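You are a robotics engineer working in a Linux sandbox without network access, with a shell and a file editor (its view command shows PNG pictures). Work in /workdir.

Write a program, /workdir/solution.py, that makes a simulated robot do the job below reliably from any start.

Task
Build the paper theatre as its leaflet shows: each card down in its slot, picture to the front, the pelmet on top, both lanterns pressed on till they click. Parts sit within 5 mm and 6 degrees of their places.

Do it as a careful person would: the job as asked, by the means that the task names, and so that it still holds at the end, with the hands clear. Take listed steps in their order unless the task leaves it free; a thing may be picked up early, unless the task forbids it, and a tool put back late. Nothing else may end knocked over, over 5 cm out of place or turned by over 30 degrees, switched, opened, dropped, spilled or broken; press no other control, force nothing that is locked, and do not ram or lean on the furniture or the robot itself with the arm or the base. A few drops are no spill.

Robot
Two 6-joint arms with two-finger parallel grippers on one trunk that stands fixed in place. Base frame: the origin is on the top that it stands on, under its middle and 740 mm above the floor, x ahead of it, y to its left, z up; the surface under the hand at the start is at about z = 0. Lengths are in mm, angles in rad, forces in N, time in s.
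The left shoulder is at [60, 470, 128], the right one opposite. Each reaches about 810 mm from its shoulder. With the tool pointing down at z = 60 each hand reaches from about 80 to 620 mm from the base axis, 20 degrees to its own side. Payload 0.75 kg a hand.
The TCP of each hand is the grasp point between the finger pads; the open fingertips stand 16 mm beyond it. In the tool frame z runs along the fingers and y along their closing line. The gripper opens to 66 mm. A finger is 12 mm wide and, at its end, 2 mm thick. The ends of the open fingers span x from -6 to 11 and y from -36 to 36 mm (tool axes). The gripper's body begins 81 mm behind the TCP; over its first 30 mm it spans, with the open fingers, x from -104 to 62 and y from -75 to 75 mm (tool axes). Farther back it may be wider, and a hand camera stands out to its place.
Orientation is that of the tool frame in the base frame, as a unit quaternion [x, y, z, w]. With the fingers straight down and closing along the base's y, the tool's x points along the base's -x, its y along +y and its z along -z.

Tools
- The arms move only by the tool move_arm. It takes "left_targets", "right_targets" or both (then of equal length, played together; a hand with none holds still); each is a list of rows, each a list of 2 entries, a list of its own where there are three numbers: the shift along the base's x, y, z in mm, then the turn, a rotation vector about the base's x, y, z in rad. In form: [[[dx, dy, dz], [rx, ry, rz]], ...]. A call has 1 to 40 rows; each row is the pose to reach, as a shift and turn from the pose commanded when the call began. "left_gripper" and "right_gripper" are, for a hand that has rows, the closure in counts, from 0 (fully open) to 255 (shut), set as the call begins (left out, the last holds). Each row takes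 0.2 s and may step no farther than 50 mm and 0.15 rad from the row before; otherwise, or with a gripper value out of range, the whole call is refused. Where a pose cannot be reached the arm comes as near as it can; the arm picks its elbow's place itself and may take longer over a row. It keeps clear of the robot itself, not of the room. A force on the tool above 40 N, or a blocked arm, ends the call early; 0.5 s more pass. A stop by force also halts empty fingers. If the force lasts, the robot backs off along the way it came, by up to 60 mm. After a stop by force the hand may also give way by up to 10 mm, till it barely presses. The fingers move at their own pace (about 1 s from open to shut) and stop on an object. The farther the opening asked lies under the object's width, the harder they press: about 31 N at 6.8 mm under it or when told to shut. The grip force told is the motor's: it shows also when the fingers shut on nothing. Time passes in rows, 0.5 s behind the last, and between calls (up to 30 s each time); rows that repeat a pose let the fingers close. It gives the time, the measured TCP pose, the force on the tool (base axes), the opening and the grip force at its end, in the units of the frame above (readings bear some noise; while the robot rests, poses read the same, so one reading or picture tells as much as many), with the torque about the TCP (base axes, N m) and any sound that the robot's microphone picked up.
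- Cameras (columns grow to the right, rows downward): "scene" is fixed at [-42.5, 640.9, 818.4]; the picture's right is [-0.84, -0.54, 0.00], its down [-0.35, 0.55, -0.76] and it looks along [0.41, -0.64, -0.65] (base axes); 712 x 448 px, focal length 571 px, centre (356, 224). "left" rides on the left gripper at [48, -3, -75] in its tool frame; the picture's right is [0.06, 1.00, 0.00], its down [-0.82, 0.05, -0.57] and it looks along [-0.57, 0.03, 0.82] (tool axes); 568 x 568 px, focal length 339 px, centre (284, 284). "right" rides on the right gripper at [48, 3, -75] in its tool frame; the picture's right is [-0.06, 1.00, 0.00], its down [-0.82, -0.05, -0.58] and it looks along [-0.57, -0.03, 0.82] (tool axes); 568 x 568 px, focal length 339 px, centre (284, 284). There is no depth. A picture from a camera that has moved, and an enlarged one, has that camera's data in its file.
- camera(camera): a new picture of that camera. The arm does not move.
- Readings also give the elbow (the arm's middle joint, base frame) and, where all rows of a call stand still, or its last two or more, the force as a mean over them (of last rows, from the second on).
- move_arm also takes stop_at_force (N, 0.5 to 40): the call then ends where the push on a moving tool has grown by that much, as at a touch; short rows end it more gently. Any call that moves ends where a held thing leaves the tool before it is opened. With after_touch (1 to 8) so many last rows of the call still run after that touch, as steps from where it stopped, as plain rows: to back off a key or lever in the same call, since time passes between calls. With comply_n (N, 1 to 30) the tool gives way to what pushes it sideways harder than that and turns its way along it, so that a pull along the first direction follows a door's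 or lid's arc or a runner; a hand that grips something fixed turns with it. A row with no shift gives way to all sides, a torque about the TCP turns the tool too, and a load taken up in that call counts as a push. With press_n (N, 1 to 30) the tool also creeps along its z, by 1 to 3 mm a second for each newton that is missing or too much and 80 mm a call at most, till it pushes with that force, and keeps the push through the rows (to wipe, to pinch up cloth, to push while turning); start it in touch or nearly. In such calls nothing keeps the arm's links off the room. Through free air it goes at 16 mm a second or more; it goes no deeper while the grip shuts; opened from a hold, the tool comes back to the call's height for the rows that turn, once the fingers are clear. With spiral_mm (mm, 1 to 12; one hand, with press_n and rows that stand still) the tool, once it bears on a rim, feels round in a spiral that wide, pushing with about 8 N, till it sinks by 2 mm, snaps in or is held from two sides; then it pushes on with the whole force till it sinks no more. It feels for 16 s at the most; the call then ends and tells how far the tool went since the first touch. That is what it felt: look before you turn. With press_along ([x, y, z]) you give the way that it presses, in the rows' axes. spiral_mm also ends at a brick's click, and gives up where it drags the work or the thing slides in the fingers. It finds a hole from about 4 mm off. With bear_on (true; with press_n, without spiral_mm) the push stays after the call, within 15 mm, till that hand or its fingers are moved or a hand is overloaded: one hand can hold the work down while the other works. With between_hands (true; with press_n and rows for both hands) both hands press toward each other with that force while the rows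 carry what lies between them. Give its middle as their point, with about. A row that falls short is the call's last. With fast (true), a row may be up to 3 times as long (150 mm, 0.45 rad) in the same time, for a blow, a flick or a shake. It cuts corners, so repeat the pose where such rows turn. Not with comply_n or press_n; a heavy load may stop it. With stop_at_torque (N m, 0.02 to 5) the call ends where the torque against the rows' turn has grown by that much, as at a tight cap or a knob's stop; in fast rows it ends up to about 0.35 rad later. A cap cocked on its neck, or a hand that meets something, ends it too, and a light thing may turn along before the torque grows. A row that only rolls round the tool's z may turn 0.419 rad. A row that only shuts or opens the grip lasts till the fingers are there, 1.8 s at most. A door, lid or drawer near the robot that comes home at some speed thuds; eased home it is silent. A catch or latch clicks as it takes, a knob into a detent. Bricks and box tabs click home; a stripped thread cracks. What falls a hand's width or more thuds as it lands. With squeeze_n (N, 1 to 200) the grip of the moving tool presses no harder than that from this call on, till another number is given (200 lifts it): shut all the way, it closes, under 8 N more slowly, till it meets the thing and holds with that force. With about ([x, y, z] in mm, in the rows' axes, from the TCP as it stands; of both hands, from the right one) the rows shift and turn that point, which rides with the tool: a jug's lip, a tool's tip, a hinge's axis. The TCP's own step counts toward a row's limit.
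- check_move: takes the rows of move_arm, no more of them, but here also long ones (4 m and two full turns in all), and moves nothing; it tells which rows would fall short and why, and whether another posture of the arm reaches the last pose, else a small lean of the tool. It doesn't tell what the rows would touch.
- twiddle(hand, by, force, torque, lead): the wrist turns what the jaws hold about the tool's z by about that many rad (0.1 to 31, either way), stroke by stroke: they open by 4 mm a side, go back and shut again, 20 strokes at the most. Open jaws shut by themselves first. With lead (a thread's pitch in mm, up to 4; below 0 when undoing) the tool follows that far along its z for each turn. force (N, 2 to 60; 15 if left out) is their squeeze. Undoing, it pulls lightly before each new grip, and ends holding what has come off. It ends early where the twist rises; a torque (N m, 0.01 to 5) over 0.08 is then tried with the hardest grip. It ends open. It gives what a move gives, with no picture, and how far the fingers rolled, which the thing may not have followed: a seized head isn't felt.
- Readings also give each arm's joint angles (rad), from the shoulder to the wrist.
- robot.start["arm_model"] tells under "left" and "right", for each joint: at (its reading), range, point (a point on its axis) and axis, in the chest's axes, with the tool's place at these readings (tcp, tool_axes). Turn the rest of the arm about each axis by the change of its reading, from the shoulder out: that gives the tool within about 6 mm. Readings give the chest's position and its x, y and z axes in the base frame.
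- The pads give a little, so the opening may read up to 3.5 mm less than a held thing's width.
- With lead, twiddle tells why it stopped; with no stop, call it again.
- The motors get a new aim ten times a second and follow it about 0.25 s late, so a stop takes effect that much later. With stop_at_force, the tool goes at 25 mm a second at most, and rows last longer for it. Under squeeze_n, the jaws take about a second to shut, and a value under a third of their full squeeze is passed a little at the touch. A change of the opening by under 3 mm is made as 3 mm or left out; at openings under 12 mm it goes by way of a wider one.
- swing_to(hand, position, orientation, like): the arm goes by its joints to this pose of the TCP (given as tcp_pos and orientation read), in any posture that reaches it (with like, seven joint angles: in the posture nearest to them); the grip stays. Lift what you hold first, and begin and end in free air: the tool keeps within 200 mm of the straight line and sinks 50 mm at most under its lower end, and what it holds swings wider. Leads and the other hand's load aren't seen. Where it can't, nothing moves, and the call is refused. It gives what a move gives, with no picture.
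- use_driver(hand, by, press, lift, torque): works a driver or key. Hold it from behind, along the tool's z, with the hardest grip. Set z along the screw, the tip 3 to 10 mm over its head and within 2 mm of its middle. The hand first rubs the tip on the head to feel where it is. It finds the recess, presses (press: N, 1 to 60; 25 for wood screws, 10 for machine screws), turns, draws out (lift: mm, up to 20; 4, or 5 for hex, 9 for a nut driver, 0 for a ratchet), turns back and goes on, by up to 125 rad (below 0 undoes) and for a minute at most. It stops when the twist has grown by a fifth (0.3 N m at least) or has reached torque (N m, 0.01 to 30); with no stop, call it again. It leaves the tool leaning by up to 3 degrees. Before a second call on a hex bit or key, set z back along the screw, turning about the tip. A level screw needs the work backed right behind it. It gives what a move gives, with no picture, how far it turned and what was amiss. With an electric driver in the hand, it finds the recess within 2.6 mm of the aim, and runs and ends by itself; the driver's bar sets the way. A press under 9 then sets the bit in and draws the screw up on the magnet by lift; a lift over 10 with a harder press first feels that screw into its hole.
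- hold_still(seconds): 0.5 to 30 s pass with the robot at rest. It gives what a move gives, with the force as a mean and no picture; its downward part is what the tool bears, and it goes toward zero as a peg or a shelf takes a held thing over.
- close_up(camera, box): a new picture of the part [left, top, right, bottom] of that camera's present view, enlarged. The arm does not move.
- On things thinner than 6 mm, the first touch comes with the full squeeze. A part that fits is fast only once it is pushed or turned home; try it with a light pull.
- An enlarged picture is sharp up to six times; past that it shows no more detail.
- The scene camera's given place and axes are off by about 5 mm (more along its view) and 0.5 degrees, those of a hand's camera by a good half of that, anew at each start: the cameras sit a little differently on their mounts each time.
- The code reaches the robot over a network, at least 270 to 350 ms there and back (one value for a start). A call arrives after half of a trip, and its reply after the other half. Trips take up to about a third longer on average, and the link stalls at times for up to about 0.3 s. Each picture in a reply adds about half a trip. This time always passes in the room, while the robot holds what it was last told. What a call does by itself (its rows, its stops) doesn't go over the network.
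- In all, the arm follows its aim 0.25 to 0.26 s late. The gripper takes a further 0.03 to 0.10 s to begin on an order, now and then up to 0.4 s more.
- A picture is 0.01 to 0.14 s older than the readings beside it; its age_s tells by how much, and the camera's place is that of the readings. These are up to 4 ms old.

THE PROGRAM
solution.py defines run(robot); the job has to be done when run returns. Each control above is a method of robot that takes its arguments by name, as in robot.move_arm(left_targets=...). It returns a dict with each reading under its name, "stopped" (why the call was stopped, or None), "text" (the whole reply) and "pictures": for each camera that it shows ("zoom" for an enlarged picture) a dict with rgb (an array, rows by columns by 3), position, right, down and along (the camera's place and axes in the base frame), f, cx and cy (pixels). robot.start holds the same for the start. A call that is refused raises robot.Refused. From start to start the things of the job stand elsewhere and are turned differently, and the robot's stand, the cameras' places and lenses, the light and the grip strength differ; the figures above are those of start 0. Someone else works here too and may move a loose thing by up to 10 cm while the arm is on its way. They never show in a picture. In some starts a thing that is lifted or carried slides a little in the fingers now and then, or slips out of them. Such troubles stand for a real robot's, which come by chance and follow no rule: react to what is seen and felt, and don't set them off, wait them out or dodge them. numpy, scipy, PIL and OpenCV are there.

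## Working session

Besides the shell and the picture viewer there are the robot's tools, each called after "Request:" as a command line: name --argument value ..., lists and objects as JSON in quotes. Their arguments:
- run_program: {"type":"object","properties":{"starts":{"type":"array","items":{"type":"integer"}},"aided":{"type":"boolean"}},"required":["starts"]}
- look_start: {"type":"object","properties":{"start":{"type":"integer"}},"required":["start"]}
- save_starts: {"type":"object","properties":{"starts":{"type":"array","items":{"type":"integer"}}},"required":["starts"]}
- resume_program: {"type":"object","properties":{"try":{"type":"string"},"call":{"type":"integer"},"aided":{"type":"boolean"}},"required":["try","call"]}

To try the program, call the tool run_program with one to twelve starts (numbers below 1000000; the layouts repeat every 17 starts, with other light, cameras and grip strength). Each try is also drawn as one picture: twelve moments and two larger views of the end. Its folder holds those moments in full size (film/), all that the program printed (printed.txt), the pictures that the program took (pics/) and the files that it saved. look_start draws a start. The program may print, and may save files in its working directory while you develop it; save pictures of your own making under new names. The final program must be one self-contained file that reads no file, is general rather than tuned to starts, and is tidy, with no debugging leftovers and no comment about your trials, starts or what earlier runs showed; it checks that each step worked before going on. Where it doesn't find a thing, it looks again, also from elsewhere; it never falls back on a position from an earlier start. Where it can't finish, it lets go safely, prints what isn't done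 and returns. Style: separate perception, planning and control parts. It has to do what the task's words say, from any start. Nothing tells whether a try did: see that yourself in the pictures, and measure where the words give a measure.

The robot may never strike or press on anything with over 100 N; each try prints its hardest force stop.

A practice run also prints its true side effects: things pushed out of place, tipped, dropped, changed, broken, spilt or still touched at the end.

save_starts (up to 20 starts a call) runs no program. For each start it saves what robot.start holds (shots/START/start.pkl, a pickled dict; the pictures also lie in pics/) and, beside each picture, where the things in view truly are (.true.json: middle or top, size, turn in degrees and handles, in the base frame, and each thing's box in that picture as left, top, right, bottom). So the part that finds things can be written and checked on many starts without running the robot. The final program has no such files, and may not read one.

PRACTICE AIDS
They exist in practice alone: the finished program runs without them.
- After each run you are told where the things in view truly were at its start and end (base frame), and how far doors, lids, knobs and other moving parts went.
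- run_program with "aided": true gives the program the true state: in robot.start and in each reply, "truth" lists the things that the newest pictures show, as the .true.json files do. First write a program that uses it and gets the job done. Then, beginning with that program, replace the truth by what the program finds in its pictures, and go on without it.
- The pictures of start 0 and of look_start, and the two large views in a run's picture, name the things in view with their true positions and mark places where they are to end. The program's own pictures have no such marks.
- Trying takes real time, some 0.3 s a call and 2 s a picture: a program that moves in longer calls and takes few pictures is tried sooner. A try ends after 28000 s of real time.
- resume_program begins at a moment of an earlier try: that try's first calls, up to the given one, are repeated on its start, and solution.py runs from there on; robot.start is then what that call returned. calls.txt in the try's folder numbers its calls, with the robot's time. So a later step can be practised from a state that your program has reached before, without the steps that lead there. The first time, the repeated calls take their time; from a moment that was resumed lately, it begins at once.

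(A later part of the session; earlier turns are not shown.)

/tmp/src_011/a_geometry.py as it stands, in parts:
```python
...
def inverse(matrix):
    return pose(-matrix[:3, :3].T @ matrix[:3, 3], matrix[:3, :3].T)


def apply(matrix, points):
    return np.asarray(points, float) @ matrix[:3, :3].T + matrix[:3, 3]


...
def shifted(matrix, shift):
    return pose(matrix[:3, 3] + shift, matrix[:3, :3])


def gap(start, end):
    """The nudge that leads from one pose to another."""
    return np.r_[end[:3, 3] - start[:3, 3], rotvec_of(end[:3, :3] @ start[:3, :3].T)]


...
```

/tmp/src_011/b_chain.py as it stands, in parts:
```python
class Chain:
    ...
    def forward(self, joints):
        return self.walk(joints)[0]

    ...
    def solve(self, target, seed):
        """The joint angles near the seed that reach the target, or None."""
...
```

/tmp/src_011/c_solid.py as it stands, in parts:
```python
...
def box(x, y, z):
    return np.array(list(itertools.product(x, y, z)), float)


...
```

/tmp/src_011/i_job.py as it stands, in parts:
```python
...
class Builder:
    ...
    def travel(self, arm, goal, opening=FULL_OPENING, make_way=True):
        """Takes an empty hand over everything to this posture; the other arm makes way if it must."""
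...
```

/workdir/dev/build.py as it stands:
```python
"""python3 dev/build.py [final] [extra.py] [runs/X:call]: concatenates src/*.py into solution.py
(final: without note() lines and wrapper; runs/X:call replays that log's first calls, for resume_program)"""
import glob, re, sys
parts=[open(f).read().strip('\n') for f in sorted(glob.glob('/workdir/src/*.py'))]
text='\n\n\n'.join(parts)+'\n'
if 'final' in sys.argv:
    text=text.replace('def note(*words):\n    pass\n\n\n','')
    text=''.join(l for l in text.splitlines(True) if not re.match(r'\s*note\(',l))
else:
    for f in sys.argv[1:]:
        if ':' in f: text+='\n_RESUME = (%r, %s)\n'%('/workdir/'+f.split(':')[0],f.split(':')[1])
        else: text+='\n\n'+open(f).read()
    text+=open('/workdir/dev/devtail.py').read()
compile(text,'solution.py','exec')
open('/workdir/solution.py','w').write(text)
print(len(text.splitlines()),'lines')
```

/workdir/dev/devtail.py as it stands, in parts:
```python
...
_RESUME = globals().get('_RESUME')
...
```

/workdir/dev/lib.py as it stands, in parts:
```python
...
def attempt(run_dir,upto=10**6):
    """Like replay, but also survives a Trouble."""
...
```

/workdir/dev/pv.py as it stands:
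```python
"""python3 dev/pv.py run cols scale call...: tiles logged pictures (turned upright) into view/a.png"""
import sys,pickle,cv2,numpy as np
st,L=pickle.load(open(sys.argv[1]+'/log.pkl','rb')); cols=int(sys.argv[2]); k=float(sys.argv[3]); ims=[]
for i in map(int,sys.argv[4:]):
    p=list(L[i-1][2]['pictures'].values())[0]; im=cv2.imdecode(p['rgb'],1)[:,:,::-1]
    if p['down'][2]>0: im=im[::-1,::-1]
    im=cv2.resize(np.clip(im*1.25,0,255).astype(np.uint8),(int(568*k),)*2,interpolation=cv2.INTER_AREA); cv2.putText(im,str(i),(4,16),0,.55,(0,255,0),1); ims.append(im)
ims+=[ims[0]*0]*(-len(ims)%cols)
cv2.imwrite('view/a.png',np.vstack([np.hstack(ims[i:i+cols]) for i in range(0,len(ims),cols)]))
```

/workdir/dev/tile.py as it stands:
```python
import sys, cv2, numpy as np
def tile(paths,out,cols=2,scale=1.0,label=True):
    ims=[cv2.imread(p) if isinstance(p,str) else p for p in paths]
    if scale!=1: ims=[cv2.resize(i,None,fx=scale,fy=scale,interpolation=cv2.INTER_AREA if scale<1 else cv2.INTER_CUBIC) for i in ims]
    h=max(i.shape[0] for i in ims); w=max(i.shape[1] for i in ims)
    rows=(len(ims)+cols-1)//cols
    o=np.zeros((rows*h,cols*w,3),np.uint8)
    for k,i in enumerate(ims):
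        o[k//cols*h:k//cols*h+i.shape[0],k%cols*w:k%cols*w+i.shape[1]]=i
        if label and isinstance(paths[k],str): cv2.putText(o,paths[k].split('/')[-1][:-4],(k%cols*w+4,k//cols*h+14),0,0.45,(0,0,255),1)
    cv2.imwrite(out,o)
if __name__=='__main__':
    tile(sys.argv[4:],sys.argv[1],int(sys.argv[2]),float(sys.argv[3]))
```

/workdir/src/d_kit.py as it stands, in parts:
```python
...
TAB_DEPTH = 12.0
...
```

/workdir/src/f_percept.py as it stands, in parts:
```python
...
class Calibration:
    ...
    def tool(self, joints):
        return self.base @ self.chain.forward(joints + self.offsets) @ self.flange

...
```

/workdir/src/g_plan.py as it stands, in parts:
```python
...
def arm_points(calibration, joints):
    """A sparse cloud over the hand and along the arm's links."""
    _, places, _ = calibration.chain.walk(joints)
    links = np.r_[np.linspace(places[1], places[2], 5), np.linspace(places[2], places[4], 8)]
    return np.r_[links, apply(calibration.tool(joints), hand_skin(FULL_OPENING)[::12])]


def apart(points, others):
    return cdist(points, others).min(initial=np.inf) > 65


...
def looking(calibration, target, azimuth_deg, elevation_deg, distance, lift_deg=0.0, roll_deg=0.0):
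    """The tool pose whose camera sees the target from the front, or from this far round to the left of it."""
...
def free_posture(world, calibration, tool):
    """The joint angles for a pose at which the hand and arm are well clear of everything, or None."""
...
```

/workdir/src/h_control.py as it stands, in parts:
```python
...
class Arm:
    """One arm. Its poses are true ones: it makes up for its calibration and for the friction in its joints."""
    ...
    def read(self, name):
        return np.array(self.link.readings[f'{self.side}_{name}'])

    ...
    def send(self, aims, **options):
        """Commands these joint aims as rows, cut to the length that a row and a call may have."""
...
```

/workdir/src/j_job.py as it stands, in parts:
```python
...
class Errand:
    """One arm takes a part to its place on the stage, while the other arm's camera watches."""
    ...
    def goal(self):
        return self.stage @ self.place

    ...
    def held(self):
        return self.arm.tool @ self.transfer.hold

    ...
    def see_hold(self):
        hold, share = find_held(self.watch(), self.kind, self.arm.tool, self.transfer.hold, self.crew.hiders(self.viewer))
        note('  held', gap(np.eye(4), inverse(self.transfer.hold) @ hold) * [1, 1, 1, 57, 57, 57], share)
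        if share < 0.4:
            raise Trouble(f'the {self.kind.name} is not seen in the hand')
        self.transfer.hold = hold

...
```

Request:
run_program --starts '[1,4,16]'

```text
start 1: the program ran to its end; ended at 618 s after 356 calls; force stops 0; side effects: pt owl is still touched; picture: runs/016_start1/film.png
truly, at the start (base frame, mm): flower bed card middle [234.0, 128.0, 21.0], turned -90.0 degrees; goose card middle [284.0, 58.0, 37.0], turned -90.0 degrees; owl card middle [284.0, 198.0, 40.0], turned -90.0 degrees; cake card middle [284.0, 128.0, 45.0], turned -90.0 degrees; hills card middle [339.0, 128.0, 37.0], turned -90.0 degrees; night sky card middle [406.0, 128.0, 69.0], turned -90.0 degrees; blossom tree card middle [338.0, -278.0, 57.0], turned -90.0 degrees; blossom tree card middle [341.0, -418.0, 57.0], turned -90.0 degrees; fir tree card middle [338.0, -348.0, 60.0], turned -90.0 degrees; fir tree card middle [403.0, -423.0, 60.0], turned -90.0 degrees; curtain card middle [402.0, -350.0, 71.0], turned -90.0 degrees; curtain card middle [406.0, -265.0, 71.0], turned -90.0 degrees; red pelmet middle [284.0, -348.0, 25.0], turned -90.0 degrees; yellow lantern middle [234.0, -327.0, 27.0], turned -102.0 degrees; yellow lantern middle [250.0, -391.0, 27.0], turned -97.0 degrees; theatre stage middle [299.0, -110.0, 15.0], turned -90.0 degrees
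truly, at the end (base frame, mm): flower bed card middle [268.0, -119.0, 27.0], turned -90.0 degrees; goose card middle [291.0, -93.0, 43.0], turned -89.0 degrees; owl card middle [281.0, -145.0, 137.0], turned -89.0 degrees; cake card middle [284.0, 128.0, 45.0], turned -90.0 degrees; hills card middle [339.0, 128.0, 37.0], turned -90.0 degrees; night sky card middle [406.0, 128.0, 69.0], turned -90.0 degrees; blossom tree card middle [338.0, -278.0, 57.0], turned -90.0 degrees; blossom tree card middle [341.0, -418.0, 57.0], turned -90.0 degrees; fir tree card middle [338.0, -348.0, 60.0], turned -90.0 degrees; fir tree card middle [403.0, -423.0, 60.0], turned -90.0 degrees; curtain card middle [402.0, -350.0, 71.0], turned -90.0 degrees; curtain card middle [406.0, -265.0, 71.0], turned -90.0 degrees; red pelmet middle [284.0, -348.0, 25.0], turned -90.0 degrees; yellow lantern middle [234.0, -327.0, 27.0], turned -102.0 degrees; yellow lantern middle [250.0, -391.0, 27.0], turned -97.0 degrees; theatre stage middle [304.0, -119.0, 15.0], turned -90.0 degrees
Traceback (most recent call last):
  File "solution.py", line 1488, in run
    _run(recorder)
    ~~~~^^^^^^^^^^
  File "solution.py", line 1419, in run
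    Builder(robot).build()
    ~~~~~~~~~~~~~~~~~~~~^^
  File "solution.py", line 1414, in build
    Errand(self.crew, part, pose([*slot, 0])).carry_out()
    ~~~~~~~~~~~~~~~~~~~~~~~~~~~~~~~~~~~~~~~~~~~~~~~~~~~^^
  File "solution.py", line 1401, in carry_out
    raise Trouble(f'the {self.kind.name} does not go in')
<run_path>.Trouble: the owl does not go in

start 4: the program ran to its end; ended at 879 s after 497 calls; force stops 3, the hardest at 40 N; side effects: pt sky is still touched; picture: runs/016_start4/film.png
truly, at the start (base frame, mm): flower bed card middle [184.0, 78.0, 21.0], turned -90.0 degrees; goose card middle [234.0, 8.0, 37.0], turned -90.0 degrees; owl card middle [234.0, 148.0, 40.0], turned -90.0 degrees; cake card middle [234.0, 78.0, 45.0], turned -90.0 degrees; hills card middle [289.0, 78.0, 37.0], turned -90.0 degrees; night sky card middle [356.0, 78.0, 69.0], turned -90.0 degrees; blossom tree card middle [288.0, -328.0, 57.0], turned -90.0 degrees; blossom tree card middle [291.0, -468.0, 57.0], turned -90.0 degrees; fir tree card middle [288.0, -398.0, 60.0], turned -90.0 degrees; fir tree card middle [353.0, -473.0, 60.0], turned -90.0 degrees; curtain card middle [352.0, -400.0, 71.0], turned -90.0 degrees; curtain card middle [356.0, -315.0, 71.0], turned -90.0 degrees; red pelmet middle [234.0, -398.0, 25.0], turned -90.0 degrees; yellow lantern middle [187.0, -350.0, 27.0], turned -111.0 degrees; yellow lantern middle [188.0, -436.0, 24.0], turned 177.0 degrees; album leaflet middle [563.0, 500.0, 133.0], turned -90.0 degrees
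truly, at the end (base frame, mm): flower bed card middle [216.0, -149.0, 27.0], turned -90.0 degrees; goose card middle [240.0, -124.0, 43.0], turned -90.0 degrees; owl card middle [240.0, -174.0, 46.0], turned -90.0 degrees; cake card middle [264.0, -150.0, 51.0], turned -90.0 degrees; hills card middle [288.0, -150.0, 43.0], turned -90.0 degrees; night sky card middle [354.0, 79.0, 69.0], turned -90.0 degrees; blossom tree card middle [241.0, -80.0, 63.0], turned -90.0 degrees; blossom tree card middle [240.0, -220.0, 63.0], turned -91.0 degrees; fir tree card middle [264.0, -100.0, 66.0], turned -90.0 degrees; fir tree card middle [264.0, -200.0, 66.0], turned -90.0 degrees; curtain card middle [352.0, -400.0, 71.0], turned -90.0 degrees; curtain card middle [356.0, -315.0, 71.0], turned -90.0 degrees; red pelmet middle [234.0, -398.0, 25.0], turned -90.0 degrees; yellow lantern middle [187.0, -350.0, 27.0], turned -111.0 degrees; yellow lantern middle [188.0, -436.0, 24.0], turned 177.0 degrees; theatre leaflet middle [494.0, -79.0, 133.0], turned -92.0 degrees
Traceback (most recent call last):
  File "solution.py", line 1488, in run
    _run(recorder)
    ~~~~^^^^^^^^^^
  File "solution.py", line 1419, in run
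    Builder(robot).build()
    ~~~~~~~~~~~~~~~~~~~~^^
  File "solution.py", line 1414, in build
    Errand(self.crew, part, pose([*slot, 0])).carry_out()
    ~~~~~~~~~~~~~~~~~~~~~~~~~~~~~~~~~~~~~~~~~~~~~~~~~~~^^
  File "solution.py", line 1388, in carry_out
    self.take()
    ~~~~~~~~~^^
  File "solution.py", line 1316, in take
    raise Trouble(f'the {self.kind.name} is not in its rack')
<run_path>.Trouble: the night sky is not in its rack

start 16: the program ran to its end; ended at 709 s after 432 calls; force stops 0; side effects: pt hills is still touched; picture: runs/016_start16/film.png
truly, at the start (base frame, mm): flower bed card middle [234.0, 178.0, 21.0], turned -90.0 degrees; goose card middle [284.0, 108.0, 37.0], turned -90.0 degrees; owl card middle [284.0, 248.0, 40.0], turned -90.0 degrees; cake card middle [284.0, 178.0, 45.0], turned -90.0 degrees; hills card middle [339.0, 178.0, 37.0], turned -90.0 degrees; night sky card middle [406.0, 178.0, 69.0], turned -90.0 degrees; blossom tree card middle [338.0, -228.0, 57.0], turned -90.0 degrees; blossom tree card middle [341.0, -368.0, 57.0], turned -90.0 degrees; fir tree card middle [338.0, -298.0, 60.0], turned -90.0 degrees; fir tree card middle [403.0, -373.0, 60.0], turned -90.0 degrees; curtain card middle [402.0, -300.0, 71.0], turned -90.0 degrees; curtain card middle [406.0, -215.0, 71.0], turned -90.0 degrees; red pelmet middle [284.0, -298.0, 25.0], turned -90.0 degrees; theatre stage middle [299.0, -60.0, 15.0], turned -90.0 degrees; theatre leaflet middle [600.0, 8.0, 133.0], turned -86.0 degrees; paper rosette middle [224.0, 365.0, 11.0], turned -90.0 degrees
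truly, at the end (base frame, mm): flower bed card middle [266.0, -69.0, 27.0], turned -91.0 degrees; goose card middle [290.0, -45.0, 43.0], turned -91.0 degrees; owl card middle [289.0, -95.0, 46.0], turned -91.0 degrees; cake card middle [314.0, -70.0, 51.0], turned -91.0 degrees; hills card middle [327.0, -73.0, 139.0], turned -90.0 degrees; night sky card middle [406.0, 178.0, 69.0], turned -90.0 degrees; blossom tree card middle [338.0, -228.0, 57.0], turned -90.0 degrees; blossom tree card middle [341.0, -368.0, 57.0], turned -90.0 degrees; fir tree card middle [338.0, -298.0, 60.0], turned -90.0 degrees; fir tree card middle [403.0, -373.0, 60.0], turned -90.0 degrees; curtain card middle [402.0, -300.0, 71.0], turned -90.0 degrees; curtain card middle [406.0, -215.0, 71.0], turned -90.0 degrees; red pelmet middle [284.0, -298.0, 25.0], turned -90.0 degrees; theatre stage middle [302.0, -70.0, 15.0], turned -91.0 degrees; theatre leaflet middle [600.0, 8.0, 133.0], turned -86.0 degrees; paper rosette middle [224.0, 365.0, 11.0], turned -90.0 degrees
Traceback (most recent call last):
  File "solution.py", line 1488, in run
    _run(recorder)
    ~~~~^^^^^^^^^^
  File "solution.py", line 1419, in run
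    Builder(robot).build()
    ~~~~~~~~~~~~~~~~~~~~^^
  File "solution.py", line 1414, in build
    Errand(self.crew, part, pose([*slot, 0])).carry_out()
    ~~~~~~~~~~~~~~~~~~~~~~~~~~~~~~~~~~~~~~~~~~~~~~~~~~~^^
  File "solution.py", line 1401, in carry_out
    raise Trouble(f'the {self.kind.name} does not go in')
<run_path>.Trouble: the hills does not go in
```

```bash
cd /workdir; for s in 1 16; do echo == $s; grep -v -e glide -e lower runs/016_start$s/notes.txt | cut -c1-100 | head -75; done
```

```text
== 1
[18] calibrate right [ 306.06 -115.73   22.  ] [2.4  1.89 1.08 2.58 1.72 2.17 1.7 ]
[34] calibrate left [ 295.76 -113.59   22.  ] [4.73 6.93 3.1  4.75 4.17 3.99 3.43]
[36] rack 0 [328.62 122.21  16.41] 0.88
[38] rack 1 [ 320.66 -354.66   16.49] 0.80
[50] gripped 2.00 [ 0.09 -0.31  1.02 -0.4  -0.05  0.13]
[53]   plane [0.45 0.34 0.12] 0.51 136
[54]   stage [-0.59 -0.31 -0.06  0.16  0.47  0.23] 0.64 277
[56]   own [ 0.67  0.4   0.11 -0.03  0.09 -0.07] 0.98 146
[57]   held [-0.   -0.2  -0.26 -0.15  0.    0.  ] 0.93
[79]   plane [ 0.25 -1.23 -0.06] 0.51 143
[80]   stage [-0.15  0.4   0.    0.23  0.42  0.16] 0.78 300
[82]   own [ 1.22  0.18  0.28  0.    0.07 -0.2 ] 0.97 157
[83]   held [ 0.   -0.04  0.27  0.16 -0.    0.  ] 0.93
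[94]   plane [ 0.35 -0.08  0.17] 0.49 144
[95]   stage [ 0.02 -0.6   0.16  0.23  0.32 -0.04] 0.76 300
[97]   own [ 1.07  0.37  0.25 -0.06  0.04 -0.17] 0.96 159
[98]   held [ 0.    0.48 -0.23  0.3   0.   -0.  ] 0.90
[111]   held [ 0.   -0.54  1.51 -1.22  0.   -0.  ] 0.91
[111]   home [ 1.57 -3.46  2.55 -2.47 -0.26  0.43]
[114] plan goose right tilt 24.00 75.70
[126] gripped 2.00 [-0.2  -0.16  0.01 -0.3   0.12 -0.09]
[130]   plane [ 0.38  0.23 -0.91] 0.68 146
[131]   stage [ 3.   -4.13 -0.96 -0.08  0.02  0.02] 0.88 265
[133]   own [-1.46  0.53 -0.32 -0.01  0.   -0.07] 0.97 146
[134]   held [-0.   -0.52 -0.23  0.18 -0.    0.  ] 0.86
[146]   plane [-0.07  0.21 -0.09] 0.67 150
[147]   stage [ 0.47  1.37 -0.98 -0.06  0.07  0.02] 0.88 260
[149]   own [-1.23  0.18 -0.14  0.    0.01 -0.07] 0.97 138
[150]   held [ 0.   -0.32  0.78 -0.13  0.    0.  ] 0.92
[159]   plane [-0.32  0.06  0.1 ] 0.65 152
[160]   stage [-0.09 -0.23 -0.91 -0.1   0.09  0.  ] 0.89 261
[162]   own [-1.37  0.49 -0.1   0.02 -0.04 -0.09] 0.96 135
[163]   held [ 0.    0.16 -0.01 -0.44  0.    0.  ] 0.94
[174]   held [ 0.   -0.09  0.31  0.03 -0.   -0.  ] 0.81
[174]   home [0.5  0.76 0.84 0.44 0.36 0.36]
[177] placed goose [ 0.01  0.95  1.14  0.32  0.88 -0.01] 0.92
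[177] plan owl left tilt 40.00 118.40
[189] gripped 2.30 [-0.22 -0.43  0.76 -0.62 -0.19 -0.19]
[192]   plane [ 0.35 -0.17  0.36] 0.57 176
[193]   stage [-0.18  0.62 -0.29  0.06  0.26 -0.19] 0.86 219
[195]   own [ 0.58  0.48  0.41 -0.13 -0.01  0.11] 0.83 140
[196]   held [ 0.    0.63 -0.63  0.29 -0.   -0.  ] 0.76
[212]   plane [ 0.05  0.17 -0.21] 0.58 185
[213]   stage [-0.02  0.17 -0.04  0.02  0.27 -0.06] 0.85 220
[215]   own [ 0.41  0.22  0.22 -0.11 -0.03  0.14] 0.84 137
[216]   held [ 0.   -0.37 -0.19 -0.01  0.   -0.  ] 0.71
[229]   plane [ 0.2   0.23 -0.26] 0.61 187
[230]   stage [ 0.05 -1.33  0.11  0.05  0.28  0.09] 0.85 221
[232]   own [ 0.75  0.59  0.26 -0.12  0.01  0.12] 0.83 146
[233]   held [-0.    0.75  0.2   0.54  0.    0.  ] 0.76
[264]   plane [-0.38 -0.26  0.36] 0.62 197
[265]   stage [ 0.04  0.03 -0.06  0.05  0.26 -0.02] 0.85 221
[267]   own [ 0.47  0.65  0.17 -0.12  0.01  0.11] 0.84 143
[268]   held [ 0.    0.1  -0.13  0.12 -0.    0.  ] 0.71
[281]   plane [ 0.32  0.14 -0.12] 0.59 182
[282]   stage [ 0.46 -2.04 -0.04  0.08  0.26  0.12] 0.84 221
[284]   own [ 0.73  0.74  0.38 -0.1  -0.01  0.09] 0.82 140
[285]   held [-0.    0.78  0.27  0.9   0.   -0.  ] 0.73
[299]   plane [-0.15 -0.06  0.17] 0.62 198
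[300]   stage [-0.08 -0.22 -0.    0.09  0.28  0.05] 0.85 220
[302]   own [ 0.75  0.52  0.39 -0.09 -0.01  0.06] 0.82 139
[303]   held [-0.   -0.33 -0.25 -0.05  0.    0.  ] 0.77
[331]   plane [-0.28  0.14 -0.21] 0.60 187
[332]   stage [ 0.75 -1.8   0.2   0.08  0.26 -0.01] 0.85 220
[334]   own [ 0.72  0.22  0.44 -0.09 -0.    0.11] 0.81 135
[335]   held [-0.    0.17  0.39  0.16  0.    0.  ] 0.76
== 16
[18] calibrate right [300.94 -65.29  22.  ] [1.9  2.63 1.57 1.78 1.15 2.61 4.18]
[33] calibrate left [303.12 -54.7   22.  ] [5.2  4.44 6.15 5.17 4.52 5.25 2.75]
[35] rack 0 [324.05 171.84  16.34] 0.76
[37] rack 1 [ 316.64 -303.73   15.88] 0.81
[45] gripped 1.80 [ 0.35 -0.24  1.07 -0.1  -0.32  0.54]
[48]   plane [ 0.88  0.43 -0.08] 0.52 163
[49]   stage [-0.23  0.26 -0.54  0.07  0.33  0.17] 0.82 203
[51]   own [-0.7  -0.54  0.57 -0.06 -0.01 -0.09] 0.98 133
[52]   held [-0.    0.27 -0.06 -0.12  0.    0.  ] 0.94
[62]   held [-0.   -0.52  0.63  0.16  0.    0.  ] 0.97
[62]   home [-0.19 -0.48  1.46  0.11  0.53  0.07]
[65] plan goose left tilt 16.00 75.70
[78] gripped 2.10 [ 0.06  0.24 -0.99  0.04 -0.04  0.13]
[81]   plane [ 0.97  0.45 -0.64] 0.54 154
[82]   stage [ 0.53  0.05 -0.14  0.02  0.23 -0.24] 0.85 276
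[84]   own [-1.4   0.81  0.72 -0.12 -0.02  0.08] 0.95 149
[85]   held [-0.    2.    0.09  0.04  0.   -0.  ] 0.86
[94]   plane [-0.1   0.12 -0.12] 0.50 183
[95]   stage [-0.23 -0.5  -0.14  0.03  0.28  0.05] 0.87 276
[97]   own [-0.86 -0.28  0.44 -0.1  -0.02  0.04] 0.95 152
[98]   held [ 0.   -0.01  0.1   2.38  0.   -0.  ] 0.89
[111]   plane [0.02 0.06 0.03] 0.52 181
[112]   stage [ 0.08  0.36 -0.38  0.11  0.23  0.09] 0.87 276
[114]   own [-0.99  0.86  0.52 -0.08 -0.01 -0.01] 0.96 159
[115]   held [ 0.    1.92  0.27  0.04  0.   -0.  ] 0.87
[150]   plane [-0.1  -0.06 -0.27] 0.50 189
[151]   stage [ 0.01 -0.3  -0.43  0.11  0.25 -0.03] 0.87 268
[153]   own [-1.15 -0.48  0.53 -0.11 -0.01  0.  ] 0.96 153
[154]   held [-0.   -1.   -0.05  1.23  0.    0.  ] 0.85
[168]   held [-0.    0.2   0.46  0.38 -0.   -0.  ] 0.85
[168]   home [ 0.63 -1.41  0.7  -1.3  -0.67 -0.37]
[171] placed goose [-0.03 -1.89  0.96  0.05 -0.74 -0.  ] 0.92
[171] plan owl left tilt 32.00 118.40
[179] gripped 2.40 [ 0.33  0.24  0.21 -0.5  -0.37  0.03]
[182]   plane [ 0.92 -0.06  0.4 ] 0.53 178
[183]   stage [ 0.96 -0.88 -0.17  0.13  0.16  0.07] 0.92 225
[185]   own [-1.59  0.91  0.86 -0.06  0.   -0.02] 0.83 136
[186]   held [-0.    2.07 -0.85  0.17  0.    0.  ] 0.82
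[207]   plane [ 0.32 -0.08  0.69] 0.55 221
[208]   stage [ 0.3  -0.72 -0.38  0.13  0.13 -0.01] 0.92 227
[210]   own [-1.89  1.2   0.86 -0.1   0.01 -0.01] 0.82 135
[211]   held [-0.    0.25  0.46  0.08  0.   -0.  ] 0.81
[226]   plane [-0.45  0.34 -0.4 ] 0.54 225
[227]   stage [-0.1   0.28 -0.47  0.15  0.13  0.01] 0.92 228
[229]   own [-1.93 -0.67  0.92 -0.1   0.04 -0.02] 0.80 141
[230]   held [ 0.   -1.87 -0.11 -0.13  0.   -0.  ] 0.81
[240]   held [ 0.    0.21  0.58  0.57  0.   -0.  ] 0.85
[240]   home [ 0.39 -0.15  0.85  0.11  0.5  -0.43]
[243] placed owl [-0.02 -0.66  1.05 -0.22  0.52  0.01] 0.89
[243] plan cake left tilt 24.00 113.70
[255] gripped 2.60 [ 0.71 -0.7   0.4  -0.26 -0.04  0.14]
[258]   plane [ 1.12 -0.12  0.02] 0.58 192
[259]   stage [ 0.11 -0.66 -0.38  0.01  0.17 -0.04] 0.91 256
[261]   own [-1.59  0.79  0.5  -0.12 -0.03 -0.  ] 0.83 143
[262]   held [ 0.    2.2  -1.18  0.01  0.    0.  ] 0.98
[279]   held [-0.   -0.19  0.26  1.61 -0.   -0.  ] 0.67
[279]   home [ 0.65 -0.51  1.09 -0.15 -0.66 -0.36]
[282] placed cake [-0.02 -1.07  0.78 -0.05  0.09 -0.  ] 0.94
[282] plan hills left tilt 24.00 124.50
[289] gripped 2.10 [ 0.53 -0.08 -0.77 -0.27 -0.01  0.15]
[292]   plane [1.27 0.11 0.2 ] 0.54 260
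[293]   stage [-0.37 -0.75 -0.22  0.08  0.11 -0.04] 0.80 157
[295]   own [-0.7  -0.35  0.42 -0.06 -0.03 -0.01] 0.93 114
[296]   held [ 0.    1.08 -0.5   0.41  0.    0.  ] 0.83
[316]   plane [ 0.02  0.03 -0.52] 0.48 301
[317]   stage [-0.06  0.06 -0.19  0.07  0.13 -0.03] 0.82 158
[319]   own [-0.81 -0.36  0.58 -0.07 -0.05  0.01] 0.95 110
[320]   held [ 0.    1.12 -0.39  0.95 -0.   -0.  ] 0.77
[333]   plane [ 0.   -0.14  0.34] 0.55 287
[334]   stage [ 0.1  -0.22 -0.25  0.1   0.1  -0.  ] 0.81 158
[336]   own [-0.84 -0.43  0.45 -0.07 -0.01 -0.01] 0.92 131
[337]   held [ 0.   -0.04 -0.22  0.07 -0.    0.  ] 0.83
[361]   plane [-0.2   0.14 -0.23] 0.52 289
[362]   stage [ 0.09 -0.15 -0.37  0.08  0.12  0.01] 0.80 158
[364]   own [-1.15 -0.46  0.36 -0.07 -0.01 -0.01] 0.94 134
```

```bash
cd /workdir && awk -F'[][]' '$2>=196 && $2<=300' runs/016_start1/notes.txt | cut -c1-100; cat > dev/m1.py <<'EOF'
exec(open('/workdir/dev/lib.py').read())
REC=[]
_m=Errand.measure
_look=Arm.look
VIEWS={}
def look(self,points=None):
    v,j=_look(self,points); VIEWS[len(_LOG)]=v; return v,j
Arm.look=look
def measure(self):
    _m(self)
    n=len(_LOG); ks=sorted(VIEWS)
    REC.append(dict(n=n,name=self.kind.name,aloft=VIEWS[ks[-4]],own=VIEWS[ks[-2]],wide=VIEWS[ks[-3]],zoom=VIEWS[n],stage=self.stage.copy(),tie=self.tie.copy(),held=self.held.copy(),goal=self.goal.copy(),tool=self.arm.tool.copy(),side=self.arm.side,place=self.place))
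Errand.measure=measure
b=attempt(sys.argv[1])
print([l for l in _NOTES if 'DIFF' in l][:3])
for r in REC:
    for k in ('own','wide','zoom','aloft'): r[k].maps={}
pickle.dump([{k:(v.__dict__ if isinstance(v,View) else v) for k,v in r.items()} for r in REC],open('/tmp/rec15.pkl','wb'))
print([(r['n'],r['name']) for r in REC])
EOF
python3 dev/m1.py runs/016_start1 | tail -1; python3 dev/m2.py 57 134 196 216 233 268
```

```text
[196]   held [ 0.    0.63 -0.63  0.29 -0.   -0.  ] 0.76
[197]     glide [ 2.1   0.04 -8.9   0.05 -0.24  0.41]
[198]     glide [-0.41  1.34 -6.42  0.22 -0.26  0.32]
[199]     glide [-1.57  3.66 -6.5   0.66 -0.04  0.24]
[200]     glide [-0.65  0.74  1.57  0.46 -0.14  0.33]
[202]     glide [ -1.72   2.73 -11.14   0.31  -0.07  -0.24]
[203]     glide [ 1.12 -0.14 -3.04 -0.14 -0.22 -0.04]
[204]     glide [ 0.79 -0.14 -2.15 -0.04 -0.11  0.  ]
[205]     glide [ 0.53 -0.15 -2.25 -0.03  0.04 -0.05]
[206]     glide [ 0.28 -0.05 -2.44 -0.03  0.19 -0.11]
[207]     glide [-0.03  0.42 -2.57  0.15  0.16 -0.18]
[208]     glide [ 0.31 -0.72 -0.26  0.12  0.19 -0.12]
[209]     lower [ 0.59 -1.94  8.15] 7.45 [  6.6 -12.3   1.6]
[210]     lower [-0.01 -1.73  4.48] 10.35 [  4.8 -11.2   2.6]
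[212]   plane [ 0.05  0.17 -0.21] 0.58 185
[213]   stage [-0.02  0.17 -0.04  0.02  0.27 -0.06] 0.85 220
[215]   own [ 0.41  0.22  0.22 -0.11 -0.03  0.14] 0.84 137
[216]   held [ 0.   -0.37 -0.19 -0.01  0.   -0.  ] 0.71
[217]     glide [  0.92  -0.19 -11.65  -0.16   0.07   0.33]
[218]     glide [-0.21  0.41 -6.93 -0.17  0.08  0.32]
[219]     glide [-0.34  0.5  -2.92 -0.17  0.09  0.3 ]
[220]     glide [ 0.43 -1.56  1.54 -0.44 -0.1   0.44]
[222]     glide [  0.2   -0.6  -11.35  -0.07  -0.2   -0.17]
[223]     glide [ 0.06 -0.31 -6.74 -0.07 -0.19 -0.19]
[224]     glide [-0.16  0.08 -1.11 -0.18 -0.08 -0.16]
[225]     lower [ 0.17 -0.9   3.76] 2.22 [ 2.2 -5.5  7.1]
[226]     lower [ 0.34 -1.96  3.41] 6.63 [ 4.3 -6.5 10.5]
[227]     lower [ 0.66 -2.87  3.67] 11.30 [ 3.4 -4.  12.7]
[229]   plane [ 0.2   0.23 -0.26] 0.61 187
[230]   stage [ 0.05 -1.33  0.11  0.05  0.28  0.09] 0.85 221
[232]   own [ 0.75  0.59  0.26 -0.12  0.01  0.12] 0.83 146
[233]   held [-0.    0.75  0.2   0.54  0.    0.  ] 0.76
[234]     glide [ 0.69 -0.   -9.9  -0.04  0.06  0.15]
[235]     glide [ 0.56  0.09 -6.79 -0.04  0.06  0.14]
[236]     glide [ 0.39 -0.04 -6.02  0.13  0.09  0.2 ]
[237]     glide [-0.5  -0.51 -2.87 -0.05  0.07  0.12]
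[238]     glide [-0.75 -0.31 -0.85 -0.15  0.12  0.02]
[239]     glide [-1.02 -0.31 -0.16 -0.05  0.08  0.11]
[240]     glide [-0.82 -0.42  1.16 -0.15 -0.03  0.06]
[242]     glide [ -1.37   0.46 -10.68  -0.11  -0.08   0.04]
[243]     glide [-1.19  0.22 -8.09 -0.04  0.   -0.  ]
[244]     glide [-0.19 -0.55 -5.18  0.03  0.03 -0.2 ]
[245]     glide [ 1.27 -0.17 -3.49  0.03  0.08 -0.06]
[246]     glide [ 1.46 -0.4  -2.7   0.1   0.16 -0.09]
[247]     glide [ 1.76 -0.2  -2.92  0.2   0.17  0.16]
[248]     glide [ 1.65  0.13 -3.33  0.23  0.2   0.24]
[249]     glide [ 0.16  0.83 -4.18  0.54  0.35  0.17]
[250]     glide [-1.04  2.47 -5.07  1.    0.6   0.16]
[251]     glide [-1.17  0.17 -3.56  0.47  0.69  0.39]
[252]     glide [-1.32  0.1  -3.45  0.39  0.67  0.57]
[253]     glide [-1.68  0.1  -2.28  0.61  0.64  0.23]
[256]     glide [ 1.71 -1.25 -8.7   0.03 -0.02  0.16]
[257]     glide [ 1.43 -1.47 -1.43 -0.31 -0.12  0.28]
[258]     glide [ 1.24 -1.72  0.4  -0.46 -0.12  0.28]
[259]     glide [ 1.1  -1.41  1.2  -0.46 -0.27  0.33]
[261]     lower [ 1.7  -1.95 24.85] 8.77 [  6.8 -14.6  -1.2]
[262]     lower [ 1.66 -2.44 23.32] 13.83 [  9.6 -20.2   0.5]
[264]   plane [-0.38 -0.26  0.36] 0.62 197
[265]   stage [ 0.04  0.03 -0.06  0.05  0.26 -0.02] 0.85 221
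[267]   own [ 0.47  0.65  0.17 -0.12  0.01  0.11] 0.84 143
[268]   held [ 0.    0.1  -0.13  0.12 -0.    0.  ] 0.71
[269]     glide [  0.89   0.56 -12.63   0.02  -0.21   0.22]
[270]     glide [ 0.74  0.16 -4.99 -0.07 -0.32  0.07]
[271]     glide [-0.2  -0.16 -3.48 -0.1  -0.29  0.13]
[272]     glide [-0.51 -0.24 -1.77 -0.07 -0.32  0.05]
[273]     glide [-0.62 -0.44 -0.97 -0.08 -0.31  0.05]
[274]     glide [-1.01 -0.77 -0.16 -0.1  -0.34 -0.03]
[275]     glide [-0.92 -0.87  0.34 -0.1  -0.34 -0.03]
[276]     glide [-0.43 -0.78  1.14 -0.11 -0.34 -0.04]
[277]     lower [ 0.05 -2.26  3.91] 4.62 [0.1 1.4 7.1]
[278]     lower [ 0.21 -3.34  4.08] 9.70 [ 2.1 -2.5 11.5]
[279]     lower [ 0.96 -5.41  3.99] 14.69 [ 3.8 -6.3 13.6]
[281]   plane [ 0.32  0.14 -0.12] 0.59 182
[282]   stage [ 0.46 -2.04 -0.04  0.08  0.26  0.12] 0.84 221
[284]   own [ 0.73  0.74  0.38 -0.1  -0.01  0.09] 0.82 140
[285]   held [-0.    0.78  0.27  0.9   0.   -0.  ] 0.73
[286]     glide [ 0.26 -1.79 -4.2  -0.64 -0.24  0.  ]
[287]     glide [-0.12 -0.58 -3.77 -0.22 -0.11  0.11]
[288]     glide [-0.29 -0.29 -4.19 -0.11 -0.06  0.01]
[289]     glide [-0.52 -0.14 -4.01  0.04 -0.06  0.  ]
[290]     glide [-0.73  0.15 -4.23  0.14  0.04  0.05]
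[291]     glide [-0.91  0.25 -4.35  0.24  0.09 -0.06]
[292]     glide [-1.12 -0.03 -2.86  0.39  0.24 -0.13]
[293]     glide [-1.12 -0.13 -2.46  0.39  0.24 -0.13]
[294]     glide [-0.48 -0.79 -1.02  0.24  0.19 -0.28]
[295]     lower [-0.11 -0.56  5.69] 4.26 [  7.2 -12.9   2.1]
[296]     lower [-0.62 -1.06  3.34] 8.51 [  6.  -10.1   3.8]
[297]     lower [-0.33 -2.16  2.7 ] 12.21 [ 6.6 -9.7  5.3]
[299]   plane [-0.15 -0.06  0.17] 0.62 198
[300]   stage [-0.08 -0.22 -0.    0.09  0.28  0.05] 0.85 220
[(57, 'flower bed'), (83, 'flower bed'), (98, 'flower bed'), (134, 'goose'), (150, 'goose'), (163, 'goose'), (196, 'owl'), (216, 'owl'), (233, 'owl'), (268, 'owl'), (285, 'owl'), (303, 'owl'), (335, 'owl')]
```

View /workdir/view/a.png

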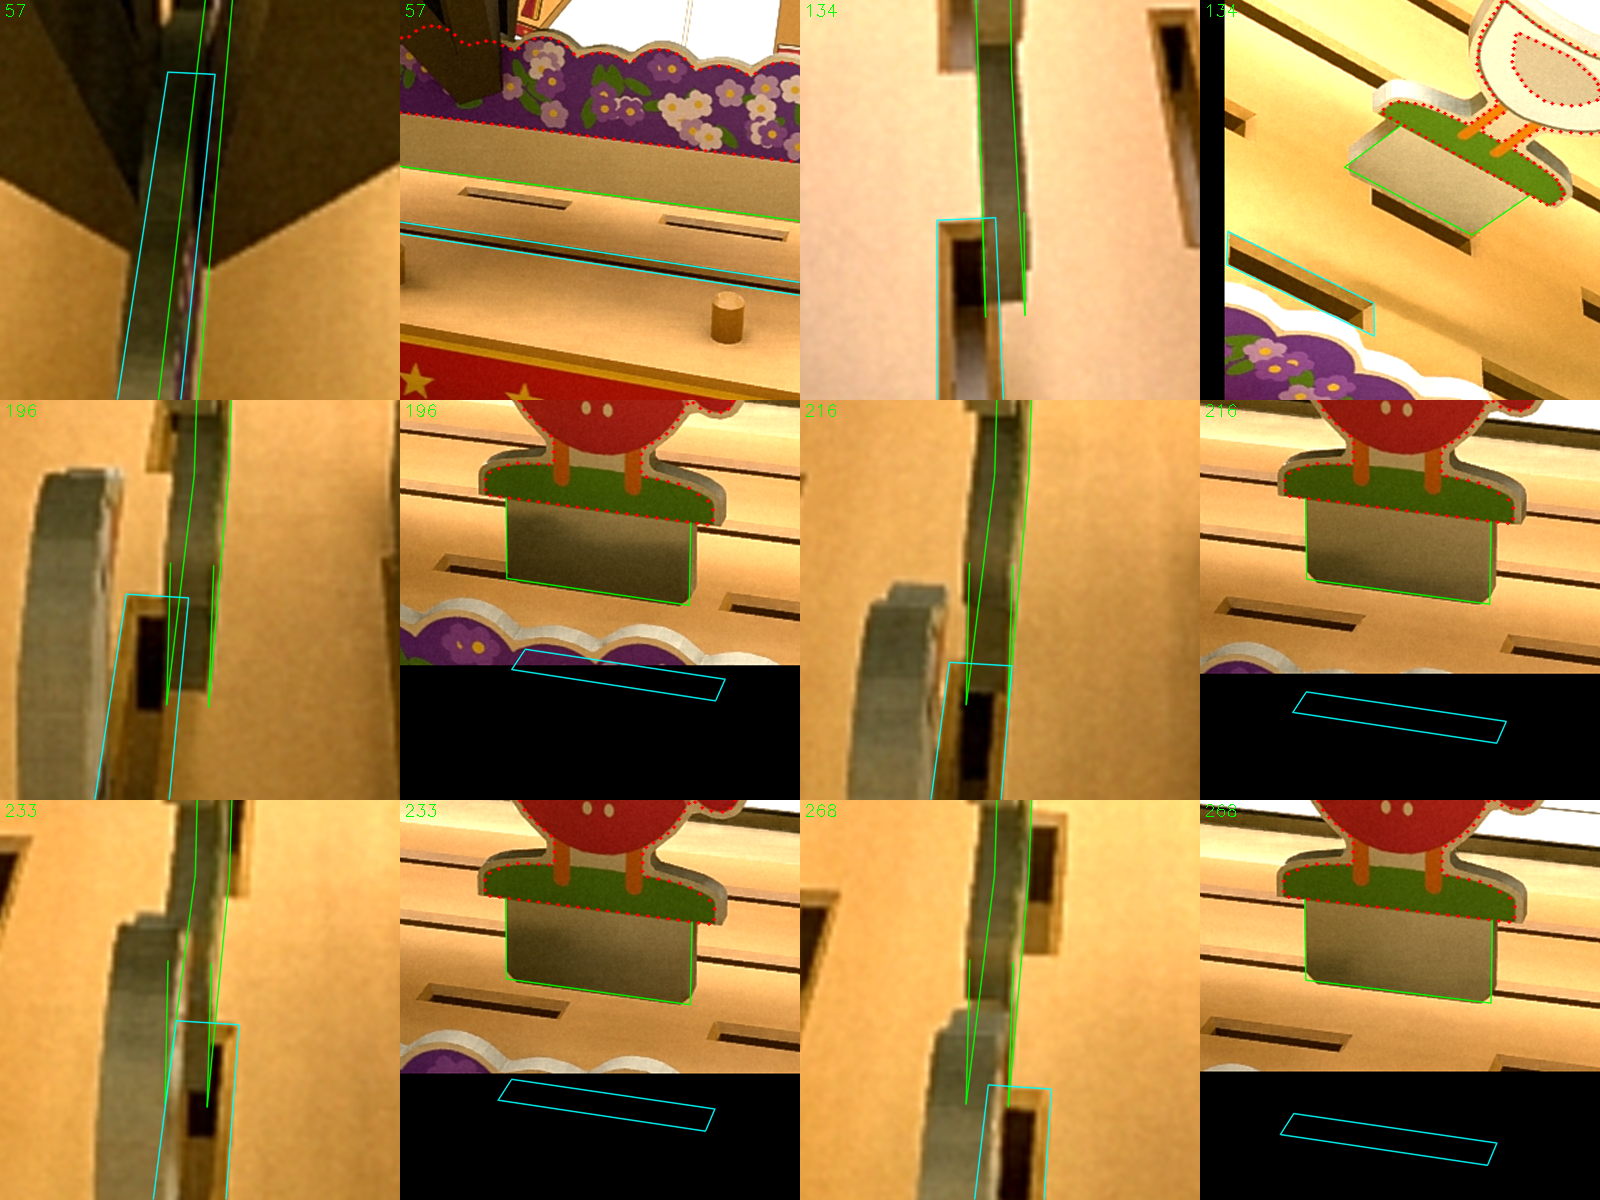

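```bash
cd /workdir && cat > dev/x1.py <<'EOF'
def _after(builder, frames):
    e = frames['enter']['self']; arm, viewer = e.arm, e.viewer
    pts = apply(e.goal, box([-5,5],[-20,20],[-3,14]))
    arm.aim = arm.chain.solve(arm.chain.forward(arm.aim), arm.aim)
    arm.look(pts)
    for az, el in ((-10, 58), (-50, 45)):
        for d in (200, 240, 280, 330):
            j = free_posture(e.world, viewer.calibration, looking(viewer.calibration, e.goal[:3,3], az, el, d, 8))
            if j is not None and apart(arm_points(viewer.calibration, j), arm_points(arm.calibration, arm.joints)):
                e.crew.travel(viewer, j, make_way=False); viewer.look(pts); break
EOF
python3 dev/build.py dev/x1.py runs/016_start1:226
```

```text
1510 lines
```

Request:
resume_program --try "016_start1" --call 226

```text
start 1: the program ran to its end; ended at 452 s after 5 calls; force stops 0; side effects: pt owl is still touched; picture: runs/017_start1/film.png
truly, at the start (base frame, mm): flower bed card middle [234.0, 128.0, 21.0], turned -90.0 degrees; goose card middle [284.0, 58.0, 37.0], turned -90.0 degrees; owl card middle [284.0, 198.0, 40.0], turned -90.0 degrees; cake card middle [284.0, 128.0, 45.0], turned -90.0 degrees; hills card middle [339.0, 128.0, 37.0], turned -90.0 degrees; night sky card middle [406.0, 128.0, 69.0], turned -90.0 degrees; blossom tree card middle [338.0, -278.0, 57.0], turned -90.0 degrees; blossom tree card middle [341.0, -418.0, 57.0], turned -90.0 degrees; fir tree card middle [338.0, -348.0, 60.0], turned -90.0 degrees; fir tree card middle [403.0, -423.0, 60.0], turned -90.0 degrees; curtain card middle [402.0, -350.0, 71.0], turned -90.0 degrees; curtain card middle [406.0, -265.0, 71.0], turned -90.0 degrees; red pelmet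 middle [284.0, -348.0, 25.0], turned -90.0 degrees; yellow lantern middle [234.0, -327.0, 27.0], turned -102.0 degrees; yellow lantern middle [250.0, -391.0, 27.0], turned -97.0 degrees; theatre stage middle [299.0, -110.0, 15.0], turned -90.0 degrees
truly, at the end (base frame, mm): flower bed card middle [265.0, -113.0, 27.0], turned -90.0 degrees; goose card middle [289.0, -87.0, 43.0], turned -89.0 degrees; owl card middle [290.0, -140.0, 57.0], turned -89.0 degrees; cake card middle [284.0, 128.0, 45.0], turned -90.0 degrees; hills card middle [339.0, 128.0, 37.0], turned -90.0 degrees; night sky card middle [406.0, 128.0, 69.0], turned -90.0 degrees; blossom tree card middle [338.0, -278.0, 57.0], turned -90.0 degrees; blossom tree card middle [341.0, -418.0, 57.0], turned -90.0 degrees; fir tree card middle [403.0, -423.0, 60.0], turned -90.0 degrees; curtain card middle [402.0, -350.0, 71.0], turned -90.0 degrees; curtain card middle [406.0, -265.0, 71.0], turned -90.0 degrees; red pelmet middle [284.0, -348.0, 25.0], turned -90.0 degrees; yellow lantern middle [234.0, -327.0, 27.0], turned -102.0 degrees; yellow lantern middle [250.0, -391.0, 27.0], turned -97.0 degrees; theatre stage middle [301.0, -113.0, 15.0], turned -90.0 degrees; theatre leaflet middle [539.0, -53.0, 133.0], turned -91.0 degrees
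```

```bash
cd /workdir && tail -5 runs/017_start1/calls.txt | cut -c1-100; python3 dev/pv.py runs/017_start1 3 0.9 227 229 231
```

```text
227 443.7 s close_up
228 447.4 s move_arm
229 447.7 s close_up
230 451.8 s move_arm
231 452.1 s close_up
```

View /workdir/view/a.png

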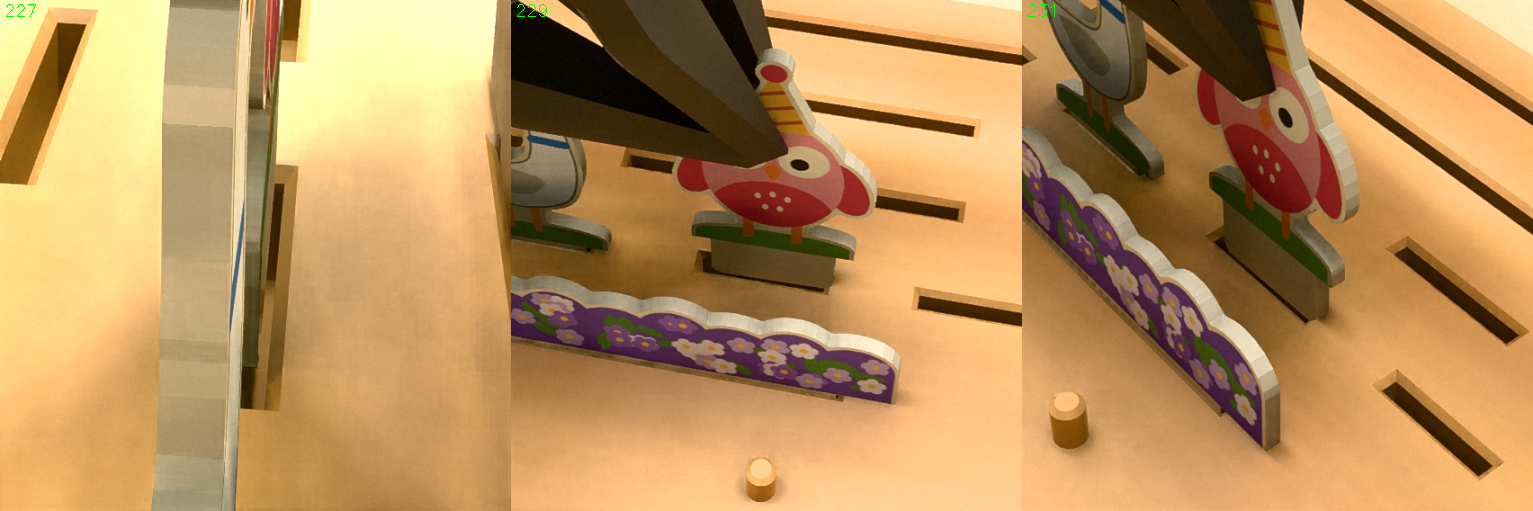

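```bash
cd /workdir && cat > dev/x1.py <<'EOF'
def _after(builder, frames):
    e = frames['enter']['self']; arm, viewer = e.arm, e.viewer
    foot = apply(e.transfer.hold, -Z * TAB_DEPTH)
    arm.aim = _AIM[0]
    def show(tag): print(tag, apply(inverse(e.goal) @ arm.tool, foot), arm.read('contact_force'))
    def rows(shifts):
        c = arm.chain.forward(arm.aim)
        arm.send([arm.chain.solve(shifted(c, np.array(s, float)), arm.aim) for s in shifts])
    show('start')
    for k in range(2):
        for s in ([-2,0,0],[4,0,0],[-2,0,0]):
            rows([s, s]); show(s)
    for s in ([0,2,0],[0,2,0],[-2,0,0],[4,0,0],[-2,0,0],[0,2,0],[0,0,-3]):
        rows([s, s]); show(s)
    e.see_hold(); print(gap(e.goal, e.held) * [1,1,1,57,57,57])
_AIM = [None]
_send = Arm.send
def _keep(self, aims, **o):
    if len(_LOG) == _RESUME[1] and _AIM[0] is None: _AIM[0] = self.aim
    return _send(self, aims, **o)
Arm.send = _keep
EOF
python3 dev/build.py dev/x1.py runs/016_start1:226
```

```text
1521 lines
```

Request:
resume_program --try "016_start1" --call 226

```text
start 1: the program ran to its end; ended at 466 s after 14 calls; force stops 0; side effects: pt owl is still touched; picture: runs/018_start1/film.png
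truly, at the start (base frame, mm): flower bed card middle [234.0, 128.0, 21.0], turned -90.0 degrees; goose card middle [284.0, 58.0, 37.0], turned -90.0 degrees; owl card middle [284.0, 198.0, 40.0], turned -90.0 degrees; cake card middle [284.0, 128.0, 45.0], turned -90.0 degrees; hills card middle [339.0, 128.0, 37.0], turned -90.0 degrees; night sky card middle [406.0, 128.0, 69.0], turned -90.0 degrees; blossom tree card middle [338.0, -278.0, 57.0], turned -90.0 degrees; blossom tree card middle [341.0, -418.0, 57.0], turned -90.0 degrees; fir tree card middle [338.0, -348.0, 60.0], turned -90.0 degrees; fir tree card middle [403.0, -423.0, 60.0], turned -90.0 degrees; curtain card middle [402.0, -350.0, 71.0], turned -90.0 degrees; curtain card middle [406.0, -265.0, 71.0], turned -90.0 degrees; red pelmet middle [284.0, -348.0, 25.0], turned -90.0 degrees; yellow lantern middle [234.0, -327.0, 27.0], turned -102.0 degrees; yellow lantern middle [250.0, -391.0, 27.0], turned -97.0 degrees; theatre stage middle [299.0, -110.0, 15.0], turned -90.0 degrees
truly, at the end (base frame, mm): flower bed card middle [264.0, -109.0, 27.0], turned -90.0 degrees; goose card middle [288.0, -83.0, 43.0], turned -90.0 degrees; owl card middle [288.0, -134.0, 47.0], turned -90.0 degrees; cake card middle [284.0, 128.0, 45.0], turned -90.0 degrees; night sky card middle [406.0, 128.0, 69.0], turned -90.0 degrees; blossom tree card middle [338.0, -278.0, 57.0], turned -90.0 degrees; blossom tree card middle [341.0, -418.0, 57.0], turned -90.0 degrees; fir tree card middle [338.0, -348.0, 60.0], turned -90.0 degrees; fir tree card middle [403.0, -423.0, 60.0], turned -90.0 degrees; curtain card middle [402.0, -350.0, 71.0], turned -90.0 degrees; curtain card middle [406.0, -265.0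, 71.0], turned -90.0 degrees; red pelmet middle [284.0, -348.0, 25.0], turned -90.0 degrees; yellow lantern middle [234.0, -327.0, 27.0], turned -102.0 degrees; yellow lantern middle [250.0, -391.0, 27.0], turned -97.0 degrees; theatre stage middle [300.0, -109.0, 15.0], turned -90.0 degrees; theatre leaflet middle [539.0, -53.0, 133.0], turned -91.0 degrees
start [ 0.53 -2.06 -1.6 ] [ 4.3 -6.5 10.5]
[-2, 0, 0] [ 0.65 -2.87 -1.15] [ 4.8 -7.9  9.8]
[4, 0, 0] [ 0.66 -3.07 -1.13] [-8.3 13.3  4.1]
[-2, 0, 0] [ 0.57 -2.9  -1.15] [ 1.6 -3.2  8.2]
[-2, 0, 0] [ 0.73 -2.96 -1.14] [  8.1 -14.7  12.1]
[4, 0, 0] [ 0.7  -3.07 -1.13] [-6.7 12.1  4.3]
[-2, 0, 0] [ 0.6  -2.87 -1.23] [ 3.3 -7.8  8.7]
[0, 2, 0] [ 0.44 -3.01 -1.3 ] [  7.4 -16.2  10.4]
[0, 2, 0] [-1.21  2.26 -8.17] [ 3.  -9.9  4.1]
[-2, 0, 0] [ -1.51   3.11 -10.11] [  6.4 -10.7   3.6]
[4, 0, 0] [ -1.82   3.58 -10.44] [-7.2 11.   0.3]
[-2, 0, 0] [ -1.82   3.58 -10.44] [-3.5  7.5  0.6]
[0, 2, 0] [ -1.84   3.6  -10.62] [ 3.7 -8.8  2.7]
[0, 0, -3] [ -1.85   3.72 -11.11] [  4.3 -10.6   3.8]
[-1.76  3.91  1.6   0.24  0.16  0.11]
```

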